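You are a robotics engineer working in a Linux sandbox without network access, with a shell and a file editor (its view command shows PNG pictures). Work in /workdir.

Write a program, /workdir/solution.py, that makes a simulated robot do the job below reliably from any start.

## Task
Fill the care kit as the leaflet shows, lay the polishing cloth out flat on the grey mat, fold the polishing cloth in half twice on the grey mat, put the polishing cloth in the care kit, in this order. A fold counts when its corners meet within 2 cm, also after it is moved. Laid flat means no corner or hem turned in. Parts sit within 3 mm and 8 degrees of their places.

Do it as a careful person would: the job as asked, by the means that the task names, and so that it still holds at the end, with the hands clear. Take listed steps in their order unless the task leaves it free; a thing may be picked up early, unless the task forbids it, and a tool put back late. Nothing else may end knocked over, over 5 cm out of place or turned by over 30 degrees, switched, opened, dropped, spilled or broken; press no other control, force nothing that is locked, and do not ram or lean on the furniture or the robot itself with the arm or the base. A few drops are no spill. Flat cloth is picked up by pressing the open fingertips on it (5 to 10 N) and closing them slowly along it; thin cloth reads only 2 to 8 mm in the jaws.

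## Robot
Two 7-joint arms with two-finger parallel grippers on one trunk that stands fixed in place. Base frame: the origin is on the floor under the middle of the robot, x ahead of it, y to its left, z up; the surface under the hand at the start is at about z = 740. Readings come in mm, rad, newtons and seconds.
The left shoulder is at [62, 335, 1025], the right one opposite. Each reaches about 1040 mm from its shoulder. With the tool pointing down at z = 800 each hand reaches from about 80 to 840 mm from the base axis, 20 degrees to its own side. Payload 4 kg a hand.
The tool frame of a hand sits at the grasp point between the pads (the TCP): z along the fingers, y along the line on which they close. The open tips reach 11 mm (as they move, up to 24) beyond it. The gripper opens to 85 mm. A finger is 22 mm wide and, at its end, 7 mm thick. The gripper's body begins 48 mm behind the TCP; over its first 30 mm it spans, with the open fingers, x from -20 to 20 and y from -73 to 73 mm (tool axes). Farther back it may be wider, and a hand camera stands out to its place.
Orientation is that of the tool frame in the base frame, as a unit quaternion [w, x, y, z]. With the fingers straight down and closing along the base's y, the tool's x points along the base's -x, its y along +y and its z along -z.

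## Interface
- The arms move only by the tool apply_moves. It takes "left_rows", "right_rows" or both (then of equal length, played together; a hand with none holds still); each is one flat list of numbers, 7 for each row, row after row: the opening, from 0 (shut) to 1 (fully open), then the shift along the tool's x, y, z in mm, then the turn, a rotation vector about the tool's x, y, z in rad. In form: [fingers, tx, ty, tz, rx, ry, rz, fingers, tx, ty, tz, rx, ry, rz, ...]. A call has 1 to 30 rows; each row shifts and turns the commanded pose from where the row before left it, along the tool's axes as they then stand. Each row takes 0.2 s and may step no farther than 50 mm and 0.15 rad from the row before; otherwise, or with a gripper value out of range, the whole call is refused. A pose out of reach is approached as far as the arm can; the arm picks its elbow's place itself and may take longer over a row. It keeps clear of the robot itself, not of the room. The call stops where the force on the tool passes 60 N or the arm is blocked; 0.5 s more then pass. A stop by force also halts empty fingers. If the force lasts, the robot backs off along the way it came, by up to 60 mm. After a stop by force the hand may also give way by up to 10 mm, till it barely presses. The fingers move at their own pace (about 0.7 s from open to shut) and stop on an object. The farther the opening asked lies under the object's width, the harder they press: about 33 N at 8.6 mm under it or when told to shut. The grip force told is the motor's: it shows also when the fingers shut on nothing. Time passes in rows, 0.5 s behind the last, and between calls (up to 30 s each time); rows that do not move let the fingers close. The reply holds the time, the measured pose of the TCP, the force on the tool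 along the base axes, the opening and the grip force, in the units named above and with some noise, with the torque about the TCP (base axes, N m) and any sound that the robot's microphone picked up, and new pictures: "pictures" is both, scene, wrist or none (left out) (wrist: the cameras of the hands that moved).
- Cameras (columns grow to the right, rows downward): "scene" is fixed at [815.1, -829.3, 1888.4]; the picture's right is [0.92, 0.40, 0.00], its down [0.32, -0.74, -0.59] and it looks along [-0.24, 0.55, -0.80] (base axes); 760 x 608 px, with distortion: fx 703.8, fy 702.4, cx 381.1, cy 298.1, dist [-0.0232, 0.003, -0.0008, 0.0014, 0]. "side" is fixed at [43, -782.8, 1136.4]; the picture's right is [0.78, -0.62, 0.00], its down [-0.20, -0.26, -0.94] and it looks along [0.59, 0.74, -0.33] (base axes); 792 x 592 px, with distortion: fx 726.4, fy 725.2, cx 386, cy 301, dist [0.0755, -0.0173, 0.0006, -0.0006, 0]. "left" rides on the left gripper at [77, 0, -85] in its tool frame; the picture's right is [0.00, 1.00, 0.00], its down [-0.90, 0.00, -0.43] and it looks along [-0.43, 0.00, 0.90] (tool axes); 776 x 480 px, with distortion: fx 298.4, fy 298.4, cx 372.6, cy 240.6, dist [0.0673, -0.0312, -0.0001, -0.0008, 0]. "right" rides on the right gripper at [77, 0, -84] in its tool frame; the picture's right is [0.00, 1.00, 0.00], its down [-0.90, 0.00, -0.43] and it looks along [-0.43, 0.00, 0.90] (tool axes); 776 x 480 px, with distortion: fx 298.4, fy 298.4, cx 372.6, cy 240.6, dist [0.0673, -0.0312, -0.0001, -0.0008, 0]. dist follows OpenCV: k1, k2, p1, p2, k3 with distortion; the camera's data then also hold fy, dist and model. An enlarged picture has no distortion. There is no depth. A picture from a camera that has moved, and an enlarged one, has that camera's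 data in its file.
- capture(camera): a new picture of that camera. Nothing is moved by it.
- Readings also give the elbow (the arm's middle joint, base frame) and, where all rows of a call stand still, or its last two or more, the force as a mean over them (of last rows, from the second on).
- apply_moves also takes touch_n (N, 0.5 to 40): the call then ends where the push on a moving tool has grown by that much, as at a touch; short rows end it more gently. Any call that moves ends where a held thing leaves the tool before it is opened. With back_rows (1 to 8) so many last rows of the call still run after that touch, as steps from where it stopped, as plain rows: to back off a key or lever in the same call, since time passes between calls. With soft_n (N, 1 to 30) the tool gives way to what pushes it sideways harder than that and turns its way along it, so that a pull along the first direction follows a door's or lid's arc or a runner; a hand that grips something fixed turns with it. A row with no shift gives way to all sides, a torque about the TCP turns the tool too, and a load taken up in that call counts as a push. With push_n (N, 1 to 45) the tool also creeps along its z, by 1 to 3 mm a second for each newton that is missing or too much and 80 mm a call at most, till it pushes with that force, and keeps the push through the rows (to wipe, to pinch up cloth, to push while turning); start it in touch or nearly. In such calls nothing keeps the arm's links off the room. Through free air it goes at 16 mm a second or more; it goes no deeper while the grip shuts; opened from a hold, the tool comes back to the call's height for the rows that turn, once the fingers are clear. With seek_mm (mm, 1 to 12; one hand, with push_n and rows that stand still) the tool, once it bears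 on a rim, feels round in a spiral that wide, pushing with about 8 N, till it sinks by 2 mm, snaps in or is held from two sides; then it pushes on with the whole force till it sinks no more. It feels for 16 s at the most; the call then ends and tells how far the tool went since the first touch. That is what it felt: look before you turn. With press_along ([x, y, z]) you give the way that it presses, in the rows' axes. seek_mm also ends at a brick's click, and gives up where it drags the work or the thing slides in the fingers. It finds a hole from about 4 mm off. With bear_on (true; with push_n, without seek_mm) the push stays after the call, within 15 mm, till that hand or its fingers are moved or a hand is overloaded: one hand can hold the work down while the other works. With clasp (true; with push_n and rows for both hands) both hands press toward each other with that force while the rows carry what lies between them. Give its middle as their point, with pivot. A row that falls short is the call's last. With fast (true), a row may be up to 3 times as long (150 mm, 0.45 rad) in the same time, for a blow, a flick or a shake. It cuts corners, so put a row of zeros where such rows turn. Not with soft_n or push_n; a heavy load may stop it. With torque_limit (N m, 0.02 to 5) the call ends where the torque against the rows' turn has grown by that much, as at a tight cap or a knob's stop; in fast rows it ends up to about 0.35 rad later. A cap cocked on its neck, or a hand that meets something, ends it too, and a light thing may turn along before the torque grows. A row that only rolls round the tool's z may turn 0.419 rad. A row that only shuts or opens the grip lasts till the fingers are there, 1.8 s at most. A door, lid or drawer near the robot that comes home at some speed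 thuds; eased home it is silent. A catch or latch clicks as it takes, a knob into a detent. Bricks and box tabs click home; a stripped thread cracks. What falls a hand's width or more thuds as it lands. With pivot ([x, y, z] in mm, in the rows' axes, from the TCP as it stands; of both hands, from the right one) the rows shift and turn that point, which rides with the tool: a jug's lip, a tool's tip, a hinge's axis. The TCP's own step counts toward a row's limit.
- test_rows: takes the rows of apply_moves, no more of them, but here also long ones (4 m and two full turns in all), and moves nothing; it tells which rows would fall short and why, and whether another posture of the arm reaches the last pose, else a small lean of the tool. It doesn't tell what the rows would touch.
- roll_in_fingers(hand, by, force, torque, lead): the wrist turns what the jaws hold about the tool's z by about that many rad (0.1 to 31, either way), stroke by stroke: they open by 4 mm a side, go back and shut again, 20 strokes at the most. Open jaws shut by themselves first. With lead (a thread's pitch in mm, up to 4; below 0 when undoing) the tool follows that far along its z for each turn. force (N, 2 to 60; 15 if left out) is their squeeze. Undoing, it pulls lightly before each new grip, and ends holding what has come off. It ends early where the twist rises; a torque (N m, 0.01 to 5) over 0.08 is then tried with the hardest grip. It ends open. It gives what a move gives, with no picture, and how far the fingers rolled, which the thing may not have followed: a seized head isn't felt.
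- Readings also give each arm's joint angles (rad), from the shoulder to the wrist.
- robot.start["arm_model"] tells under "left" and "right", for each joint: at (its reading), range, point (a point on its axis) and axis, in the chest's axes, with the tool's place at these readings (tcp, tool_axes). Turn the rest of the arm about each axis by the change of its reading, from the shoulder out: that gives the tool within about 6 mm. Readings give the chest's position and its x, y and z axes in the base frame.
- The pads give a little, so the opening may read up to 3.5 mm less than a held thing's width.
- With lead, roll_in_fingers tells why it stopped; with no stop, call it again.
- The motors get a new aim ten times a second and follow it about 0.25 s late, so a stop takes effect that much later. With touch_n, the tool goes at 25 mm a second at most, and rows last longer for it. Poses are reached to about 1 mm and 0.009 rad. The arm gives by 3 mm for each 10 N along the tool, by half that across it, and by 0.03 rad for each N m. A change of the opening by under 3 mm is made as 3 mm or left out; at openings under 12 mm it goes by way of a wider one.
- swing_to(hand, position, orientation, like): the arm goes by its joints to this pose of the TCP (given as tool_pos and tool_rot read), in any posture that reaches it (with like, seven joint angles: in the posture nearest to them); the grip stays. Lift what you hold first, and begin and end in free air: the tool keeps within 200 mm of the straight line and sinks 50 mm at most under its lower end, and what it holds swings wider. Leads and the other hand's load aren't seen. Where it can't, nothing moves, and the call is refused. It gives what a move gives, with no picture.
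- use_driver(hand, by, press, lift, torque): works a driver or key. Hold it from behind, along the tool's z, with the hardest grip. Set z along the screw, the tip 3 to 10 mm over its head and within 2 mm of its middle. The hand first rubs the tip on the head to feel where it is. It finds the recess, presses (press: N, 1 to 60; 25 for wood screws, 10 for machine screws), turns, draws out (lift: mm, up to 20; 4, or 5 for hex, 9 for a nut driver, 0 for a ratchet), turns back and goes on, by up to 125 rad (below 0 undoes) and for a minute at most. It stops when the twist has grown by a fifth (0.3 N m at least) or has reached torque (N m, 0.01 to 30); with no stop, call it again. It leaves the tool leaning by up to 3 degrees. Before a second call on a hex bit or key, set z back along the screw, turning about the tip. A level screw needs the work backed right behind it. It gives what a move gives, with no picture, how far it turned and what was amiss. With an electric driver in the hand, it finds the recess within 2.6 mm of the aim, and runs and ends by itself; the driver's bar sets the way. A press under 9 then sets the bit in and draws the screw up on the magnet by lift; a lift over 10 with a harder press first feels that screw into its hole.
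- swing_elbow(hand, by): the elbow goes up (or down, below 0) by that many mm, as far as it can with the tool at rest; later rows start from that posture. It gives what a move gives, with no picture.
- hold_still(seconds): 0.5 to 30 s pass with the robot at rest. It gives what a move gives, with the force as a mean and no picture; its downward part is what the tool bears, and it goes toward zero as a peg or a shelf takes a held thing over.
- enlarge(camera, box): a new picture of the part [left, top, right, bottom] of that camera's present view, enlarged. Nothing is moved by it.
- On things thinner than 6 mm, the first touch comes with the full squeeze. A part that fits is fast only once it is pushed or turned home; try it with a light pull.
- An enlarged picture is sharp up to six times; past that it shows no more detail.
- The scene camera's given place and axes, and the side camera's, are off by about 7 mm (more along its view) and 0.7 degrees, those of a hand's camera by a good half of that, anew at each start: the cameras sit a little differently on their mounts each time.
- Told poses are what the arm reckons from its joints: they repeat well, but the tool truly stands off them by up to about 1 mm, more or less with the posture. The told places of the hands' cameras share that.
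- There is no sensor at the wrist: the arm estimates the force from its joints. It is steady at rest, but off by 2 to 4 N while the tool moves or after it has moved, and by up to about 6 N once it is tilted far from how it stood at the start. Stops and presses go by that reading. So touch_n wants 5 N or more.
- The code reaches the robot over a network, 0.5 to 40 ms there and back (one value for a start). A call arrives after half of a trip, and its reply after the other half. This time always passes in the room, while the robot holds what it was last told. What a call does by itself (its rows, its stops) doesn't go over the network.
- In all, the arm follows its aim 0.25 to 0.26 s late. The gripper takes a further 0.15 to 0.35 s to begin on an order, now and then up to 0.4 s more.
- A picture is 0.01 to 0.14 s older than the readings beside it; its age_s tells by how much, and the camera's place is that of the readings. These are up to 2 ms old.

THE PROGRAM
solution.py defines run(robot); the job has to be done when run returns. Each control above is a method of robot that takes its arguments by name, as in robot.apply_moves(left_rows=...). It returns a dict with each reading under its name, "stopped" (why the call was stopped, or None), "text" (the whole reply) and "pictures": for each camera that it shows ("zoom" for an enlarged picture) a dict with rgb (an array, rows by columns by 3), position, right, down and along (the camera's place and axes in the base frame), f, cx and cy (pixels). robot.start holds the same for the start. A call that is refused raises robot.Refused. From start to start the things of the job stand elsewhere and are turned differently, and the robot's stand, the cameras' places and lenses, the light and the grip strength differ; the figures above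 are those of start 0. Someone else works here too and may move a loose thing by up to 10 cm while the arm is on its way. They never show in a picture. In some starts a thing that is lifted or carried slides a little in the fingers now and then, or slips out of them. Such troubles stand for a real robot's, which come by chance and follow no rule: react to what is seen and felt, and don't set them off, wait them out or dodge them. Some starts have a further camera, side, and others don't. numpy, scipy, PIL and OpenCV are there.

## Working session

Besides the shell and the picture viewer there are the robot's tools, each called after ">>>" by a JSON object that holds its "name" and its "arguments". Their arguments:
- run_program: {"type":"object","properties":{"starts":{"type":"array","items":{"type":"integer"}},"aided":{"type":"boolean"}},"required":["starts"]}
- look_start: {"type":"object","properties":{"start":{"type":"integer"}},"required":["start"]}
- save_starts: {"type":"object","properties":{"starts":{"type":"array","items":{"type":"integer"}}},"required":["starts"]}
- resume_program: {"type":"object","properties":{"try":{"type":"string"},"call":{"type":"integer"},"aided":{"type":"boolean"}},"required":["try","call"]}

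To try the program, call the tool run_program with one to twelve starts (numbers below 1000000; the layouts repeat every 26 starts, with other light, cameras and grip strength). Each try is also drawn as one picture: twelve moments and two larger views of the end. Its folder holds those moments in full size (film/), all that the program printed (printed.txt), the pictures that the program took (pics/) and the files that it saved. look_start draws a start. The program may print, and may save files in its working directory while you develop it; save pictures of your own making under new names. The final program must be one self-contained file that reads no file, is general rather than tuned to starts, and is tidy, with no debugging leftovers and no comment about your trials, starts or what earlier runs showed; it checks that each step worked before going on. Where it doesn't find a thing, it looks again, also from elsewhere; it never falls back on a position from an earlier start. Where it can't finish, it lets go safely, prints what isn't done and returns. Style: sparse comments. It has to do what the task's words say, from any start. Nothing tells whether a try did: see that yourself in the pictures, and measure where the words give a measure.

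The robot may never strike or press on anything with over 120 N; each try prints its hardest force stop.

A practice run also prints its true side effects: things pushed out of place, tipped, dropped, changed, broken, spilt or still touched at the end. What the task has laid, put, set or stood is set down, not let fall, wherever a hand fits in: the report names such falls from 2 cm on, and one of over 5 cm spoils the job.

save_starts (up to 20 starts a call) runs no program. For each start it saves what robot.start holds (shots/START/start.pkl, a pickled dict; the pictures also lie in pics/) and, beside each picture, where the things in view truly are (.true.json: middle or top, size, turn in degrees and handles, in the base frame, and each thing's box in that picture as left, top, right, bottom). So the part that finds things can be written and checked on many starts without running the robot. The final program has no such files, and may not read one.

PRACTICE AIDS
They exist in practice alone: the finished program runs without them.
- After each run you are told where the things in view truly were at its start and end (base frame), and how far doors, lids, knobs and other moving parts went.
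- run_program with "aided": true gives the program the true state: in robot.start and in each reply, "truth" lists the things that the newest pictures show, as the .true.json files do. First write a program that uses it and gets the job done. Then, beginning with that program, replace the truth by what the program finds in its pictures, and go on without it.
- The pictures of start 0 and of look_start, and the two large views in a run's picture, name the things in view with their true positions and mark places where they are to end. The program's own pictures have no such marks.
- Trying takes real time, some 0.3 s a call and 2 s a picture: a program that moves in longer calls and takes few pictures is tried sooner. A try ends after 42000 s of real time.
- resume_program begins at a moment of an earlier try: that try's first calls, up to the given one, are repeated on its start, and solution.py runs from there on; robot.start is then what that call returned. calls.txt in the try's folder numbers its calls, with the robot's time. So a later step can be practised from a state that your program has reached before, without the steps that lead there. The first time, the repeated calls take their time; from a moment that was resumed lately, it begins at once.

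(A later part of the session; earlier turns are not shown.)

View /workdir/view/a.png

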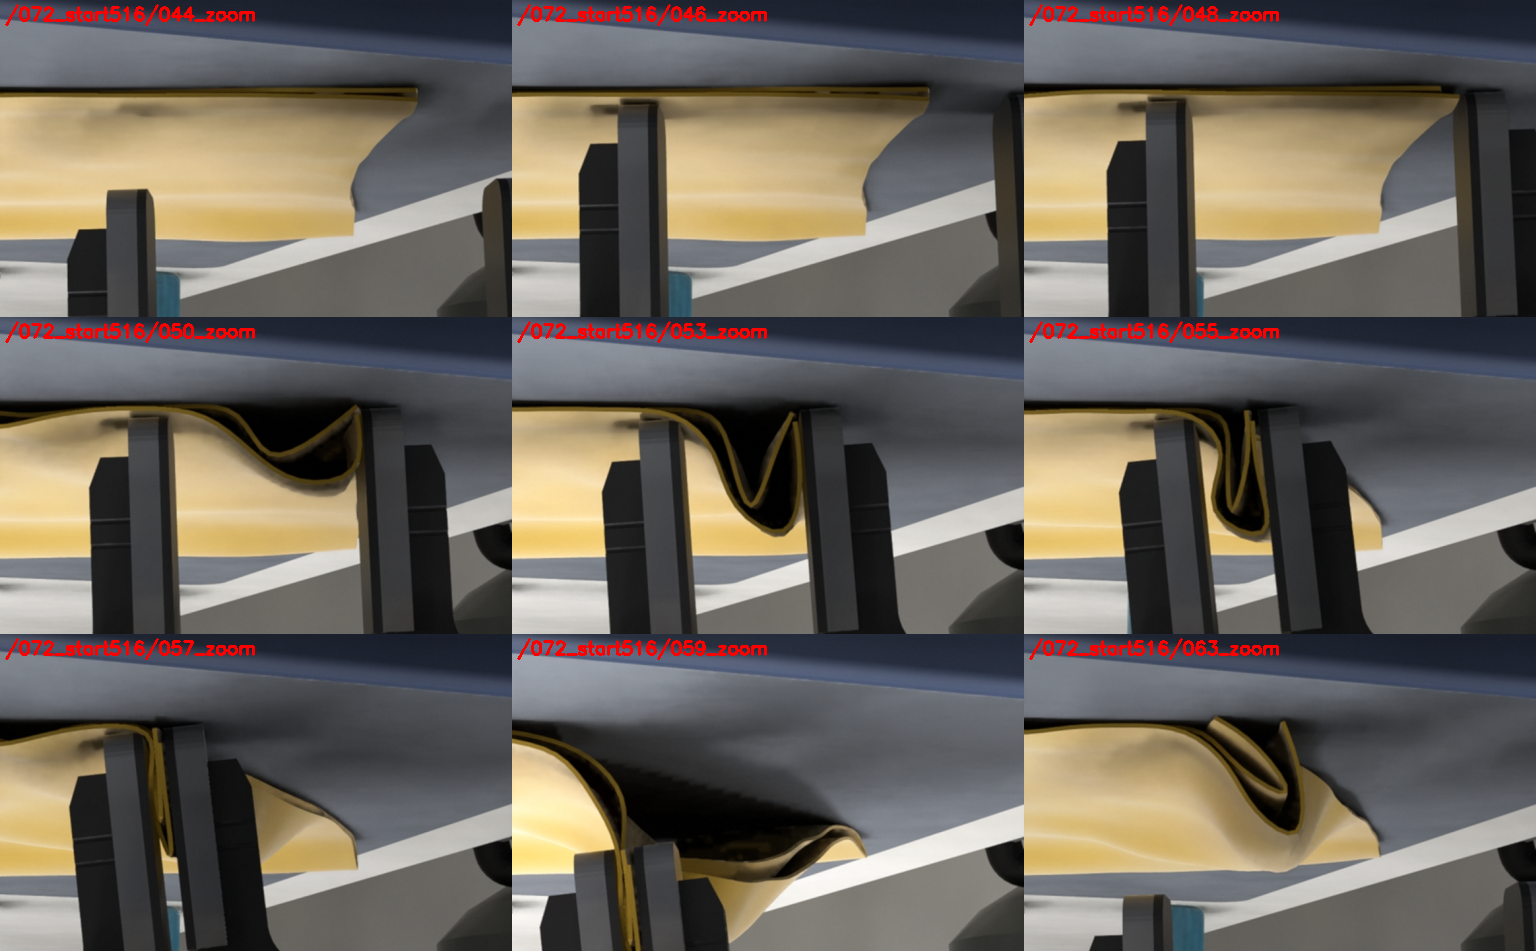

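```bash
cd /workdir; ls; wc -l src/*; cat src/h_cloth.py
```

```text
dev
pics
runs
shots
solution.py
src
src_v23
src_v25
src_v44
src_v49
src_v51
src_v62
src_v64
start0
view
   68 src/a_base.py
   88 src/b_view.py
  150 src/c_site.py
  191 src/d_part_sight.py
  103 src/e_cloth_sight.py
  196 src/f_arms.py
  315 src/g_parts.py
  421 src/h_cloth.py
   43 src/i_run.py
 1575 total
# ---------------------------------------------------------------- handling the cloth

LEANING, UPRIGHT = {"left": 26, "right": 22}, {"left": 44, "right": 2}


def abreast(points, azimuth, tilt=0.0, width=0.0, leans=LEANING):
    """Both hands leaning toward each other, closing along the azimuth, tilted that way too."""
    return {hand: touching(point, turn(heading(azimuth - 90), tilt) @ aim(azimuth - 90 * SIDE[hand], leans[hand]), width)
            for hand, point in points.items()}


def either_side(centre, azimuth, half):
    return {hand: centre + heading(azimuth + 90) * SIDE[hand] * half for hand in HANDS}


class Folder:
    """A fold is made by pinching both ends of its line, lifting, and drawing the hanging halves down flat."""

    CORNER_PINCH, CORNER_TAIL = 38, 18

    def __init__(self, arms, mat, kit):
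        self.arms, self.mat, self.kit = arms, mat, kit
        self.chance = np.random.default_rng(0)
        self.stage, self.slants = 0, []

    def look(self, *legs, azimuth=0.0):
        back = max(-120, 510 - self.mat.x)
        above = {hand: Pose(self.mat.at(back, SIDE[hand] * 115, TABLE + 260), aim(0, 22), 85) for hand in HANDS}
        views = self.arms.look(*legs, above)
        self.arms.ease()
        return Outline(views.values(), self.mat.at(z=CLOTH + 1), azimuth)

    def on_mat(self, cloth):
        return abs(self.mat.local(cloth.points)).max() < MAT_HALF + 10

    def in_kit(self, cloth):
        x, y = self.kit.local(cloth.points).T
        return -260 < x.min() and x.max() < -INSERT_HALF[0] and abs(y).max() < INSERT_HALF[1]

    def aside(self, hand):
        return {hand: Pose(self.mat.at(-110, SIDE[hand] * 430, TABLE + 260), aim(0, 20), 85)}

    def lifted(self, height, hands=HANDS):
        return {hand: self.arms.moved(hand, UP * height) for hand in hands}

    def pinch(self, grip, width, *approach, press=3.2, pace=6):
        """Presses the open tips on the cloth and shuts them slowly; grip(height, opening) gives the poses."""
        arms, hands = self.arms, list(grip(0, 0))
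        closing = np.linspace(width, 13, int((width - 13) / pace) + 1)[1:]
        arms.go(*approach, grip(14, width))
        arms.go(*(grip(z, width) for z in (5, 0, -press, -press)), *(grip(-press, w) for w in closing), *[grip(min(-2, 2 - press), 0)] * 2)
        return all(arms.holds(hand) for hand in hands)

    def plough(self, pins, azimuth, widths, thickness, leans, press, pace, again=False):
        """Each hand's far finger pins the cloth while its near one slides along the mat and pushes the edge up against it."""
        most = max(widths.values())

        def grip(z, w):
            poses = {}
            for hand, pin in pins.items():
                own = min(w, widths[hand])
                tilt = math.degrees(math.asin(thickness / (max(own, 14) + 6)))
                poses.update(abreast({hand: pin - heading(azimuth) * own / 2 + UP * z}, azimuth, tilt, own, leans))
            return poses

        beside = {hand: pose._replace(place=pose.place + heading(azimuth + 90) * SIDE[hand] * 30) for hand, pose in grip(110, most).items()}
        approach = [grip(2, w) for w in np.linspace(0, most, 8)] if again else [beside, grip(45, most)]
        if not self.pinch(grip, most, *approach, press=press, pace=pace):
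            raise Slipped("an edge was missed")

    def unpinch(self, grip, width):
        """Opens the tips on the cloth, which smooths the pleat out again."""
        openings = [0, 0, *np.linspace(0, width, int(width / 10) + 1)[1:], width, width]
        self.arms.go(*(grip(-1.4, w) for w in openings), *(grip(z, width) for z in (4, 13, 31)))

    # Laying flat

    def corner_grip(self, hand, tip, way, inset=0.0, splay=0.0):
        """Pinch point, closing direction and tool axes next to a tip, or None where the hand can't work."""
        point = tip + way * (self.CORNER_TAIL + self.CORNER_PINCH / 2) - np.cross(UP, way) * SIDE[hand] * inset
        x, y = self.mat.local(point)
        azimuth = wrap(bearing(way) + (90 - splay) * SIDE[hand])
        lean = least_lean(hand, point + UP * 60, azimuth, 20 if x > 110 else 10)
        axes = aim(azimuth, lean)
        if abs(azimuth) > 80 or lean > 50 or not (-215 < x < 180 and -165 < y < 340 and in_reach(hand, touching(point, axes))):
            return None
        return point, way, axes

    def edge_grips(self, cloth, tips):
        """Grips at both ends of the rim between two tips, turned so that the wrists stay apart."""
        for splay in range(0, 35, 5):
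            grips = {hand: self.corner_grip(hand, tip.place, cloth.along(tip.index, -50 * SIDE[hand]), 11, splay) for hand, tip in tips.items()}
            if all(grips.values()) and norm(np.subtract(*(point - axes[:, 2] * WRIST for point, _, axes in grips.values()))) > 145:
                return grips
        return None

    def tail_grip(self, hand, cloth):
        tip = cloth.points[cloth.extreme(90 * SIDE[hand])]
        way = cloth.points[np.linalg.norm(cloth.points - tip, axis=1) < 70].mean(0) - tip
        grip = self.corner_grip(hand, tip, unit(unit(way) - vec(0, SIDE[hand] * 0.3, 0)))
        if grip is None:
            raise Blocked("the cloth's tail is out of reach")
        return grip

    def best_edge(self, cloth, facing):
        """The two tips in reach that are most likely neighbouring corners, if possible facing that way."""
        best, tips = (4.5, None), cloth.tips()
        for right in tips:
            for left in tips:
                rim, way = len(cloth.between(right.index, left.index)), left.place - right.place
                passed = sum(tip.angle < 110 for tip in tips if 0 < (tip.index - right.index) % len(cloth.points) < rim - 1)
                doubt = (abs(rim - 290) / 25 + max(0, rim - norm(way) - 45) / 15 + abs(wrap(bearing(way) - 90 - facing)) / 40 + passed
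                         + sum(max(0, abs(tip.angle - 90) - 8) for tip in (left, right)) / 20)
                if doubt < best[0] and rim < 345 and norm(way) > 190 and self.edge_grips(cloth, {"left": left, "right": right}):
                    best = doubt, {"left": left, "right": right}
        return best[1]

    def spread(self, grips, end, drag, span=CLOTH_SIZE, length=290, ahead=1):
        """Lifts the cloth by two corners, pulls them apart and draws it down, ahead or backward, to the end."""
        arms, width = self.arms, self.CORNER_PINCH
        if not grips:
            raise Blocked("a corner is out of reach")
        half, taut = norm(grips["left"][0] - grips["right"][0]) / 2, span / 2 - self.CORNER_TAIL - width
        drift = np.clip((half - taut + 3) / width, 0, 0.5)

        def grip(z, w):
            return {hand: touching(point + way * drift * (width - w) + UP * z, axes, w) for hand, (point, way, axes) in grips.items()}

        def apart(back, z, half, w=0):
            centre = end.at(-back * ahead, 0, TABLE + z)
            points, least = either_side(centre, end.yaw, half), int(np.interp(self.mat.local(centre)[0], (-130, 100), (10, 20)))
            lean = max(least_lean(hand, level(point, TABLE + max(z, 30)) + vec(10, 0, 0), end.yaw, least) for hand, point in points.items())
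            return {hand: touching(point, aim(end.yaw, lean), w) for hand, point in points.items()}

        if not self.pinch(grip, width, grip(100, width)):
            raise Slipped("a corner was missed")
        half, back, top = min(half, taut - 6), length + drag + 30, length + 30
        arms.go(self.lifted(40), apart(back - 130, top - 90, half - 4), apart(back, top, half), {**apart(back, top, half), "rows": 3}, holding=HANDS)
        self.note("hung")
        slack = arms.tension()
        while half < taut + 20 and arms.tension() - slack < 3:
            half += 2.5
            arms.go(apart(back, top, half), {**apart(back, top, half), "rows": 2}, holding=HANDS)
        self.note(f"half {half - taut} {arms.tension() - slack:.1f}")
        half -= 1.5
        arms.go(apart(length - 70 + drag, length - 70, half), apart(60 + drag / 3, 60, half), apart(-6, 20, half),
                {**apart(2, 5, half - 7), "step": 6}, step=35, holding=HANDS)
        self.unpinch(lambda z, w: apart(2 - w / 10, z, half - 7 + w / 2, w), width + 16)

    def stroke(self, strokes):
        """Draws the shut fingertips over the cloth; strokes: hand -> (start, shift, depth)."""
        axes = {hand: aim(0, max(least_lean(hand, point + UP * 30, 0, 12) for point in (start, start + shift)))
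                for hand, (start, shift, _) in strokes.items()}
        rows = 3 + int(max(norm(shift) for _, shift, _ in strokes.values()) / 10)

        def at(share, z=0):
            return {hand: touching(start + shift * share + UP * (z or -depth), axes[hand], 0) for hand, (start, shift, depth) in strokes.items()}

        self.arms.go(at(0, 70), at(0, 25), {**at(0), "step": 9}, at(0), {**at(1), "rows": rows}, at(1), {**at(1, 25), "step": 10})

    def tug(self, cloth, ahead):
        """Pulls the far (1) or near (-1) corners outward, each by what its two sides lack."""
        left, right = cloth.ends(ahead)
        across, lack = unit(left - right), max(0, CLOTH_SIZE + 1 - norm(left - right))
        out = np.cross(across, UP) * ahead
        self.stroke({hand: (corner - out * 9 - across * SIDE[hand] * 11,
                            across * SIDE[hand] * lack / 2 + out * np.clip(CLOTH_SIZE - 2 - length, 2, 24), 1.8)
                     for hand, corner, length in zip(HANDS, (left, right), cloth.lengths[[0, 2]])})

    def brush(self, cloth, corner):
        """One hand pins the cloth while the other brushes a corner outward."""
        tip, out = cloth.corners[corner], heading(cloth.azimuth + 45 + 90 * corner)
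        reach = min(35, (160 - self.mat.local(tip)[0]) / out[0]) if out[0] > 0 else 35
        self.stroke({HANDS[corner > 1]: (tip - out * 62, out * (62 + reach), -0.3), HANDS[corner < 2]: (tip - out * 280, np.zeros(3), 2.2)})

    def trail(self, hand, first, last):
        """Lets the cloth hang from one hand and draws it out across the mat, from one y to another."""
        arms, other, sense = self.arms, HANDS[hand == "left"], np.sign(last - first)

        def at(y, z, w=0):
            point = self.mat.at(-70, y + sense * w / 2, CLOTH + z)
            azimuth = bearing(point - SHOULDER[hand]) * min(1, max(z, 0) / 250)
            return {hand: touching(point, aim(azimuth, least_lean(hand, level(point, CLOTH + max(z, 40)), azimuth, 10 + int(z / 16))), w)}

        high = max(arms.goal[hand].place[2], TABLE + 200)
        arms.go({other: Pose(level(arms.goal[other].place, high))}, self.aside(other))
        arms.go({hand: Pose(level(arms.goal[hand].place, high))}, at(first + 60 * sense, 380), at(first, 445), {**at(first, 445), "rows": 3},
                *(at(first + (last - first) * s, 445 - 425 * s) for s in (0.35, 0.7, 1)), {**at(last - 7 * sense, 5), "step": 6}, step=35, holding=[hand])
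        self.unpinch(lambda z, w: at(last - 7 * sense, z, w), self.CORNER_PINCH + 8)

    def pick(self, hand, point, axes):
        def grip(z, w):
            return {hand: touching(point + UP * z, axes, w)}

        self.arms.go(self.aside(HANDS[hand == "left"]))
        if not self.pinch(grip, self.CORNER_PINCH, grip(120, self.CORNER_PINCH)):
            raise Slipped("the cloth was missed")

    def shake_out(self, cloth):
        """A trailed cloth ends in a corner, and trailed from that in the opposite one; hung between those two, it shows a third."""
        x, y = self.kit.local(cloth.centre)
        if y < 115:
            self.pick("right", self.kit.at(np.clip(x, -215, -90), np.clip(y, -55, 55), KIT_FLOOR + 3), aim(self.kit.yaw, 10))
            self.trail("right", -300, 130)
            cloth = self.look()
        if np.ptp(cloth.points[:, 1]) < 345 or len(self.slants) > 1:
            x, y = self.mat.local(cloth.inside).T
            spots = cloth.inside[(abs(x + 20) < 150) & (y > -140)]
            if not len(spots):
                raise Trouble("the cloth is out of reach")
            point = max(self.chance.choice(spots, 8), key=lambda spot: norm(spot - cloth.centre))
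            self.pick("left", point + UP, aim(0, least_lean("left", point + UP * 120, 0, 10)))
            self.trail("left", 330, -120)
            point, _, axes = self.tail_grip("left", self.look())
            self.pick("left", point, axes)
            self.trail("left", -170, 280)
            cloth = self.look()
        self.slants = [0, 0]
        diagonal = CLOTH_SIZE * 2 ** 0.5
        self.spread({hand: self.tail_grip(hand, cloth) for hand in HANDS}, Frame(*self.mat.at(-130, 55)[:2], self.mat.yaw), 10, diagonal, diagonal / 2, -1)

    def put_down(self):
        """After a mishap: lays down whatever still hangs in a hand."""
        arms = self.arms
        held = [hand for hand in HANDS if arms.goal[hand].width < 1 and arms.holds(hand)]
        arms.go({hand: Pose(width=20) for hand in HANDS if hand not in held[:1]}, {hand: Pose() for hand in HANDS})
        if held:
            self.slants = [0]
            self.trail(held[0], *{"left": (-170, 280), "right": (-300, 130)}[held[0]])
        arms.go(self.lifted(60))

    def smooth(self, cloth):
        """Works ripples and turned corners out of a cloth that lies open."""
        brushed, tugs = [], 0
        while cloth.is_open() and self.on_mat(cloth):
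            blunt = [k for k in range(4) if not cloth.is_sharp(k) and brushed.count(k) < 1 + (tugs > 0)]
            short = [k for k in range(4) if cloth.lengths[[k - 1, k]].min() < 282 and k not in brushed]
            if blunt or short and tugs > 2:
                brushed.append((blunt + short)[0])
                self.brush(cloth, brushed[-1])
            elif tugs < 4 and (cloth.lengths < (287, 292, 287, 290)).any():
                far = cloth.lengths[3] < 290 or cloth.lengths[1] >= 292 and self.mat.local(cloth.corners)[:, 0].min() < -172
                self.tug(cloth, 1 if far else -1)
                tugs += 1
            else:
                break
            cloth = self.look()
        return cloth

    def flatten(self, cloth):
        """One round. The cloth is spread by an edge: square to the mat or, to bring the next edge within reach, aslant."""
        slants = self.slants
        tips = self.best_edge(cloth, -sum(slants[-1:]))
        if not tips or len(slants) > 6:
            self.shake_out(cloth)
            return self.look()
        if norm(tips["left"].place - tips["right"].place) < 270:
            self.stroke({hand: (tip.place + tip.inward * 13, -tip.inward * 26, 1.8) for hand, tip in tips.items()})
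            cloth = self.look()
            tips = {hand: min(cloth.tips(), key=lambda new: norm(new.place - tip.place + tip.inward * 26)) for hand, tip in tips.items()}
        breadth = {hand: cloth.breadth(tip) for hand, tip in tips.items()}
        doubled = min(HANDS, key=breadth.get)
        aslant = slants[-1:] == [0] and (breadth[doubled] < 80 or slants[-2:] == [0, 0])
        slant = {"left": 40, "right": np.interp(self.mat.y, (20, 90), (-40, -30))}[doubled] if aslant else 0
        self.note(f"slant {slant} {breadth}")
        end = self.mat.at(-60, 30) + heading(slant) * 135 if slant else self.mat.at(118, 0)
        self.spread(self.edge_grips(cloth, tips), Frame(*end[:2], self.mat.yaw + slant), 26 if slant else 70)
        slants.append(slant)
        return self.smooth(self.look())

    # Folding

    def lay(self, grip, length, lead, release=14):
        """Draws the hanging fold down; grip(distance from the end, height, share of the way) gives the poses."""
        self.arms.go(grip(length + lead, length + 6, 0), grip(length + lead * 0.55, length - 16, 0.1), grip(length - 4, length - 26, 0.2),
                     grip(length / 2 + 2, 0.43 * length, 0.55), grip(15, 10, 1), {**grip(0, 4, 1), "step": 10}, step=20, holding=HANDS)

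        def opened(back, z):
            return {hand: pose._replace(width=release) for hand, pose in grip(back, z, 1).items()}

        self.arms.go({**opened(0, 8), "rows": 3}, {**opened(-34, 24), "step": 12}, opened(-20, 120))

    def lay_square(self, end, azimuth, half, length, lead, most_tilt, clearance):
        way = heading(azimuth)

        def tilts(centre):
            return [tilt for tilt in range(0, 56, 2) if all(
                in_reach(*item) for item in abreast(either_side(centre, azimuth, half), azimuth, tilt).items())] or [30]

        first = min(tilts(end + way * (length + lead) + UP * (length + clearance)))
        last = min(most_tilt, max(tilts(end - way * 34 + UP * 20)))

        def grip(back, z, share):
            return abreast(either_side(end + way * back + UP * z, azimuth, half), azimuth, first + (last - first) * share)

        self.arms.go(grip(length + lead, length + clearance, 0), step=30, holding=HANDS)
        self.lay(grip, length, lead, 36)

    def fold_once(self, cloth, width=42):
        """Gives the outline of the strip."""
        arms, mat = self.arms, self.mat
        near, far = cloth.middle(1), cloth.middle(3)
        way = unit(far - near)
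        points = {"left": far - way * 13, "right": near + way * 13}
        lean = least_lean("left", points["left"] + UP * 100, bearing(way), 10)
        leans = {"left": lean, "right": max(5, lean - 22)}

        def grip(z, w):
            return {hand: touching(points[hand] + UP * z, aim(bearing(way), leans[hand]), w) for hand in HANDS}

        beside = {hand: pose._replace(place=pose.place + vec(0, SIDE[hand] * 100, 0)) for hand, pose in grip(140, width).items()}
        if not self.pinch(grip, width, beside, grip(60, width)):
            raise Slipped("an edge was missed")
        half, drag = min(137.5, norm(points["left"] - points["right"]) / 2 + 3), np.interp(mat.x, (565, 615), (-79, -70))
        end = vec(mat.x - np.interp(mat.x, (565, 615), (30, 43)), np.clip(70, mat.y - 5, mat.y + 120), CLOTH)
        tilts = {"left": (25, 42), "right": (0, 32)}

        def hang(back, z, share):
            return {hand: touching(point, turn(heading(drag - 90), np.interp(share, (0, 1), tilts[hand])) @ aim(drag + 90, leans[hand]))
                    for hand, point in either_side(end + heading(drag) * back + UP * z, drag, half).items()}

        arms.go(self.lifted(110), hang(182, 150, 0), step=35, holding=HANDS)
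        self.lay(hang, 132, 50)
        return self.look({hand: arms.moved(hand, vec(0, SIDE[hand] * 80, 40)) for hand in HANDS}, azimuth=drag + 90)

    def fold_twice(self, strip):
        """Draws the strip within reach and lays its near end on the far one; gives the outline of the square."""
        arms, mat, deep = self.arms, self.mat, {"left": 34, "right": 46}
        point, along = strip.line(2)
        frame = Frame(*point[:2], bearing(along))
        x, y = frame.local(strip.points).T
        close = y[x < x.min() + 40]
        lanes = {"left": close.max() - 17, "right": close.min() + 14}
        pins = {hand: frame.at(x[abs(y - lanes[hand]) < 8].min() + deep[hand], lanes[hand]) for hand in HANDS}
        bare = Chart(frame.at(x[y < close.min() + 40].min() + 15, close.min() + 20), (8, 12), 1.0, frame.yaw)
        for attempt in range(3):
            self.plough(pins, frame.yaw, {hand: deep[hand] + 12 for hand in HANDS}, 2.4 + attempt, UPRIGHT, 4, 4, attempt > 0)
            left_behind = cloth_mask(arms.look({"right": Pose()}, free=False).values(), bare).mean()
            self.note(f"bare {left_behind:.2f}")
            if left_behind < 0.4:
                break
        arms.go({hand: arms.moved(hand, UP * 50 + along * 15) for hand in HANDS}, step=15, holding=HANDS)

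        end = Frame(min(675, mat.x + 60), np.clip(-10, mat.y - 105, mat.y + 105) - 75, 0)

        def at(x, z, share, width=0, ahead=0):
            """Both hands; with the whole share of the way gone, the held end is due at x."""
            points = {hand: end.at(x + ahead - (deep[hand] - 3 * (hand == "left")) * share, lanes[hand] - close.min(), CLOTH + z) for hand in HANDS}
            return abreast(points, end.yaw, 0, width, UPRIGHT)

        views = arms.look(at(-255, 75, -0.4), at(-205, 100, -0.2), at(-150, 112, 0), step=20, holding=HANDS, free=False)
        chart = Chart(end.at(0, 75, CLOTH + 1), (110, 150), 1.0)
        points = chart.points[cloth_mask(views.values(), chart) > 0]
        if not len(points):
            raise Slipped("the strip's far end is not to be seen")
        tips = [points[np.argmax(points @ heading(SIDE[hand] * 45))] for hand in HANDS]
        end = Frame(*tips[1][:2], bearing(tips[0] - tips[1]) - 90)
        x, y = end.local(points).T
        end = Frame(*end.at(x[y < 30].max() - 23, y[x > -30].min() + 4.5)[:2], end.yaw)
        self.note(f"tail {np.round(end)}")
        arms.go(at(-68, 60, 0.6), at(-15, 20, 1), {**at(0, 7, 1), "step": 8}, step=20, holding=HANDS)

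        # The near fingers then pin the fold while the far ones slide on, which irons out the end that was pushed up.
        def opened(x, z, width):
            return at(x, z, 1, width, width / 2)

        arms.go(*(opened(-w / 8, 7, w) for w in (0, 14, 28, 42, 56, 56, 56, 56)), {**opened(-7, 62, 56), "step": 20}, opened(-7, 62, 56))
        arms.go({**opened(-22, 62, 0), "rows": 3}, {**opened(-22, 62, 0), "rows": 3}, opened(-22, 20, 0), {**opened(-22, -0.5, 0), "step": 8})
        arms.go(*(opened(-22, -0.5, w) for w in (*range(0, 86, 5), 85, 85)))
        self.note("ironed")
        return self.look({**opened(-22, 25, 85), "step": 10}, opened(-22, 90, 85), azimuth=end.yaw)

    def note(self, tag):
        pass

    def look_in_kit(self):
        arms = self.arms
        views = [arms.look({**self.aside("left"), "right": Pose(self.kit.at(-190, y, TABLE + 220), aim(self.kit.yaw, 25), 85)})["right"] for y in (70, -70)]
        self.kit = track_kit(views, self.kit, []) or self.kit
        return views

    def stow(self, square, half=56, pin=42):
        """Hangs the square from its folded edge, which holds all layers, and draws it down into the kit."""
        arms = self.arms
        self.look_in_kit()
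        point, across = square.line(1)
        frame = Frame(*point[:2], bearing(across) + 90)
        x, y = frame.local(square.points).T
        centre = (y[x < pin].min() + y[x < pin].max()) / 2
        self.plough(either_side(frame.at(pin, centre), frame.yaw, half), frame.yaw, dict.fromkeys(HANDS, pin + 14), 0.8, LEANING, 6.5, 2.5)
        self.note("shut")
        length = CLOTH_SIZE / 2 - pin
        arms.go({hand: arms.moved(hand, heading(frame.yaw) * 40 + UP * (length + 42)) for hand in HANDS}, step=30, holding=HANDS)
        self.note("hang")
        self.lay_square(self.kit.at(-192, 0, KIT_FLOOR + 1), self.kit.yaw, half, length, 30, 28, 45)
        arms.go(self.lifted(60))
        return Outline(self.look_in_kit(), self.kit.at(-150, 0, KIT_FLOOR + 2), self.kit.yaw)

    def reached(self, stage, cloth):
        """The cloth is as it should be after that many steps."""
        shape = (None, cloth.is_flat, cloth.is_strip, cloth.is_square, cloth.is_square)[stage]
        return stage == 0 or shape() and (self.in_kit if stage == 4 else self.on_mat)(cloth)

    def put_away(self):
        """Takes the steps in turn; one that fails is tried again or, if it has spoilt the shape, all are."""
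        steps, cloth, mishap = (self.flatten, self.fold_once, self.fold_twice, self.stow), self.look(), False
        while self.stage < len(steps):
            self.arms.check_time()
            try:
                if mishap:
                    self.put_down()
                    cloth, mishap = self.look(azimuth=cloth.azimuth * (self.stage > 0)), False
                else:
                    cloth = steps[self.stage](cloth)
            except (Slipped, Blocked):
                mishap = True
                continue
            if self.reached(self.stage + 1, cloth):
                self.stage, self.slants = self.stage + 1, []
            elif not self.reached(self.stage, cloth):
                self.stage = 0
```

```bash
cd /workdir; cat src/f_arms.py src/i_run.py; cat dev/final.sh dev/mk.sh
```

```text
# ---------------------------------------------------------------- motion

SHOULDER = {"left": vec(62, 335, 1025), "right": vec(62, -335, 1025)}
WRIST, WRIST_RANGE = 309.5, (285, 706)
EASY_JOINTS = [-0.3, 0.5, -0.8, 1.8, 0.6, 0.9, -0.9]
PATIENCE = 1300.0

Pose = namedtuple("Pose", "place axes width", defaults=(None, None, None))


class Blocked(Trouble):
    """A move was stopped by force or fell short."""


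class Slipped(Trouble):
    """What was held is no longer in the fingers."""


def touching(point, axes, width=0.0):
    """The pose that puts the lowest edge of the fingertips at the point."""
    rise = 11 * abs(axes[2, 0]) + (width / 2 + 5) * abs(axes[2, 1])
    shift = level(axes[:, 0]) * 6 * np.clip(axes[2, 0] * 4, -1, 1)
    return Pose(point - axes[:, 2] * tip_length(width) + UP * rise + shift, axes, width)


def stretch(hand, pose):
    return norm(pose.place - WRIST * pose.axes[:, 2] - SHOULDER[hand])


def in_reach(hand, pose):
    return WRIST_RANGE[0] < stretch(hand, pose) < WRIST_RANGE[1]


def least_lean(hand, point, azimuth, least):
    return next((lean for lean in range(least, 60, 2) if stretch(hand, touching(point, aim(azimuth, lean))) < WRIST_RANGE[1]), 60)


class Arms:
    """Moves the hands through legs: dicts of hand -> Pose, with optional "step" (mm a row) and "rows"."""

    def __init__(self, robot):
        self.robot, self.reply, self.attempts = robot, robot.start, 0
        self.mounts = {hand: np.zeros(6) for hand in HANDS}
        self.goal = {hand: self.pose(hand) for hand in HANDS}

    def read(self, hand, name):
        return self.reply[f"{hand}_{name}"]

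    def pose(self, hand):
        w, x, y, z = self.read(hand, "tool_rot")
        return Pose(vec(*self.read(hand, "tool_pos")), Rotation.from_quat([x, y, z, w]).as_matrix(),
                    min(self.read(hand, "grip_width"), 85.0))

    def moved(self, hand, shift, width=None):
        return Pose(self.goal[hand].place + shift, None, width)

    def split(self, legs, step):
        now = {hand: self.goal[hand] for hand in HANDS if any(hand in leg for leg in legs)}
        path = []
        for leg in legs:
            end = {hand: Pose(*(a if b is None else b for a, b in zip(now[hand], leg.get(hand, Pose())))) for hand in now}
            spin = {hand: Rotation.from_matrix(now[hand].axes.T @ end[hand].axes).as_rotvec() for hand in now}
            count = math.ceil(max([leg.get("rows", 1)] + [norm(v) / 0.14 for v in spin.values()]
                                  + [norm(end[hand].place - now[hand].place) / leg.get("step", step) for hand in now]))
            for s in np.arange(1, count + 1) / count:
                path.append({hand: Pose(a.place + (end[hand].place - a.place) * s,
                                        a.axes @ Rotation.from_rotvec(spin[hand] * s).as_matrix(),
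                                        a.width + (end[hand].width - a.width) * s) for hand, a in now.items()})
            now = end
        return path

    def rows(self, path):
        rows = {}
        for hand in path[0]:
            last, flat = self.goal[hand], []
            for pose in (entry[hand] for entry in path):
                flat += [np.clip(pose.width / 85, 0, 1), *(last.axes.T @ (pose.place - last.place)),
                         *Rotation.from_matrix(last.axes.T @ pose.axes).as_rotvec()]
                last = pose
            rows[hand + "_rows"] = [float(v) for v in flat]
        return rows

    def resync(self, hands, exact):
        """Takes the measured pose for the commanded one; unless exact, only where they clearly differ."""
        for hand in hands:
            goal, now = self.goal[hand], self.pose(hand)
            turned = Rotation.from_matrix(goal.axes.T @ now.axes).magnitude() > 0.015
            self.goal[hand] = Pose(now.place, now.axes if exact or turned else goal.axes, goal.width)

    def go(self, *legs, step=45.0, holding=(), **options):
        """Plays the legs; True if they ran to the end, False if a touch ended them."""
        path, setbacks = self.split(legs, step), 0
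        while path:
            batch = path[:30]
            self.reply = self.robot.apply_moves(**self.rows(batch), **options)
            self.goal.update(batch[-1])
            stopped = self.reply["stopped"] or ""
            short = re.search(r"out of reach.*?row (\d+)", self.reply["text"])
            if stopped or short or "push_n" in options:
                self.resync(batch[0], "now the measured" in self.reply["text"])
            row = re.search(r"row (\d+)", stopped) or short
            if stopped and row:
                for hand, pose in batch[min(int(row[1]), len(batch)) - 1].items():
                    self.goal[hand] = self.goal[hand]._replace(width=pose.width)
            for hand in holding:
                if not self.holds(hand):
                    raise Slipped(f"the {hand} hand lost its hold")
            if stopped and "left the tool" not in stopped:
                if "touch_n" in options or "push_n" in options:
                    return False
                raise Blocked(stopped)
            if not row:
                path = path[30:]
                continue
            setbacks += 1
            if setbacks > 6:
                raise Blocked("a pose is out of reach")
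            path = path[int(row[1]) - bool(stopped):]
            if path:
                path = self.split([path[0]], step) + path[1:]
        return True

    def holds(self, hand):
        """Shut fingers hold cloth if they stand apart at all; fingers round a part, if they press."""
        return 0.8 < self.read(hand, "grip_width") < 16 if self.goal[hand].width < 1 else self.read(hand, "finger_force") > 4

    def release(self):
        """Lowers what is still held until it bears on something, opens the hands and lifts them."""
        for hand in HANDS:
            if self.holds(hand):
                self.go({hand: Pose(level(self.goal[hand].place, TABLE + 25)), "step": 6}, touch_n=6)
            if self.goal[hand].width < 85:
                self.go({hand: Pose(width=min(85, self.pose(hand).width + 14)), "rows": 4}, *self.risen(hand))

    def risen(self, *hands, height=125):
        """The leg, if one is needed, that lifts the hands clear of the things on the table."""
        places = {hand: self.goal[hand].place for hand in hands}
        leg = {hand: Pose(level(place, TABLE + height)) for hand, place in places.items() if place[2] < TABLE + height - 5}
        return [{**leg, "step": 25}] if leg else []

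    def check_time(self):
        """Ends a loop of attempts that leads nowhere."""
        self.attempts += 1
        if self.attempts > 150 or self.reply["t"] > PATIENCE:
            raise Trouble("too many attempts have failed")

    def tension(self):
        return (self.read("right", "contact_force")[1] - self.read("left", "contact_force")[1]) / 2

    def look(self, *legs, free=True, **options):
        """Moves, lets the arms settle and gives the views of the hands that moved."""
        hands = [hand for hand in HANDS if any(hand in leg for leg in legs)]
        path = self.split(legs + ({hands[0]: Pose()},), options.pop("step", 45.0))
        if len(path) > 30:
            self.go(*path[:-1], **options)
            path = path[-1:]
        self.go(*path, pictures="wrist", **options)
        self.resync([hand for hand in hands if free and norm(self.pose(hand).place - self.goal[hand].place) > 2], False)
        pictures = self.reply["pictures"]
        return {hand: View(pictures.get(hand) or self.robot.capture(camera=hand)["pictures"][hand],
                           self.mounts[hand], self.pose(hand)) for hand in hands}

    def at_ease(self, hand):
        """The elbow is up or a little out, and neither shoulder nor wrist is bent backward."""
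        now, joints = self.pose(hand), self.read(hand, "joint angles")
        line = unit(now.place - WRIST * now.axes[:, 2] - SHOULDER[hand])
        out, elbow = unit(np.cross(UP, line)), self.read(hand, "elbow") - SHOULDER[hand]
        swivel = math.degrees(math.atan2(SIDE[hand] * elbow @ out, elbow @ np.cross(line, out)))
        return -15 < swivel < 45 and joints[1] > 0 and joints[5] > 0 and abs(joints[6] - EASY_JOINTS[6]) < 2

    def swing(self, hand, pose):
        """Takes the arm to the pose in its easy posture; False where it can't get there that way."""
        x, y, z, w = Rotation.from_matrix(pose.axes).as_quat().tolist()
        try:
            self.reply = self.robot.swing_to(hand=hand, position=pose.place.tolist(), orientation=[w, x, y, z], like=EASY_JOINTS)
        except self.robot.Refused:
            return False
        self.goal[hand] = self.goal[hand]._replace(place=pose.place, axes=pose.axes)
        if self.reply["stopped"]:
            self.resync([hand], True)
        return not self.reply["stopped"]

    def ease(self):
        for hand in HANDS:
            if not self.at_ease(hand) and not self.swing(hand, self.goal[hand]):
                with contextlib.suppress(self.robot.Refused):
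                    self.reply = self.robot.swing_elbow(hand=hand, by=400)

    def facing(self, hand, azimuth):
        """Legs that roll the upright hand to the azimuth by the way that unwinds the wrist."""
        now = bearing(self.goal[hand].axes[:, 0])
        wound = -SIDE[hand] * math.degrees(self.read(hand, "joint angles")[6])
        change = min((wrap(azimuth - now) + k for k in (0, 360, -360)), key=lambda c: abs(wound + c))
        return [{hand: Pose(None, aim(now + change * s))} for s in (0.5, 1)]


# ---------------------------------------------------------------- the job

def survey(arms):
    """Finds the mat and the kit and calibrates the hand cameras on them; gives both and the views taken."""
    for x, y, z in ((520, 230, 330), (580, 150, 380), (480, 320, 300), (600, 280, 400)):
        high = {hand: Pose(vec(x, SIDE[hand] * y, TABLE + z), aim(0, 28), 85) for hand in HANDS}
        for hand in HANDS:
            if not arms.swing(hand, high[hand]):
                arms.go({hand: Pose(level(arms.goal[hand].place, TABLE + 320))}, *arms.facing(hand, 0))
        views = arms.look(high)
        mat, kit = find_mat(list(views.values())), find_kit(views["right"], vec(700, -300, 0), (250, 250))
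        if mat is None or kit is None:
            continue
        views = list(views.items())
        for azimuth, y, z in ((-60, 40, 230), (60, -20, 150)):
            views += arms.look({"right": Pose(kit.at(-110, y, TABLE + 150), aim(azimuth, 25)),
                                "left": Pose(mat.at(-110, 200 + azimuth, TABLE + z), aim(-azimuth, 25))}).items()
        mat, kit, error = calibrate(views, arms.mounts, mat, kit)
        if error < 0.8:
            return mat, kit, [view for _, view in views]
    raise Trouble("the mat and the kit are not to be seen")


def run(robot):
    arms, packer, folder = Arms(robot), None, None
    try:
        mat, kit, views = survey(arms)
        packer = Packer(arms, mat, kit, views)
        packer.fill()
        folder = Folder(arms, mat, packer.kit)
        folder.put_away()
        packer.kit = folder.kit
        packer.check_sockets(PARTS)
        packer.fill()
    except (Trouble, robot.Refused) as trouble:
        print("Stopped:", trouble)
        with contextlib.suppress(Trouble, robot.Refused):
            arms.release()
    with contextlib.suppress(Trouble, robot.Refused):
        arms.go(*arms.risen(*HANDS, height=200))
    missing = [f"seat the {part.name}" for part in PARTS if not packer or part not in packer.seated]
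    missing += ("lay the cloth flat", "fold it once", "fold it again", "put it in the kit")[folder.stage if folder else 0:]
    print("Not done: " + "; ".join(missing) if missing else "The kit is filled, and the cloth lies folded in it.")
#!/bin/bash
cd /workdir; cat src/[a-i]_*.py | python -c "
import sys,re
s = sys.stdin.read()
s = re.sub(r'\n\n    def note\(self, tag\):\n        pass', '', s)
s = re.sub(r'\n *(self\.note\(|is_seated\.last).*', '', s)
print(s.rstrip())" > solution.py; python dev/undef.py solution.py x | grep -v "CELL\|HALF\|CORNER_"; grep -n "note(" solution.py; wc -l solution.py
#!/bin/bash
cd /workdir; cat src/[a-i]_*.py dev/spy.py dev/wc.py dev/w0.py "$@" > solution.py; python dev/undef.py solution.py
```

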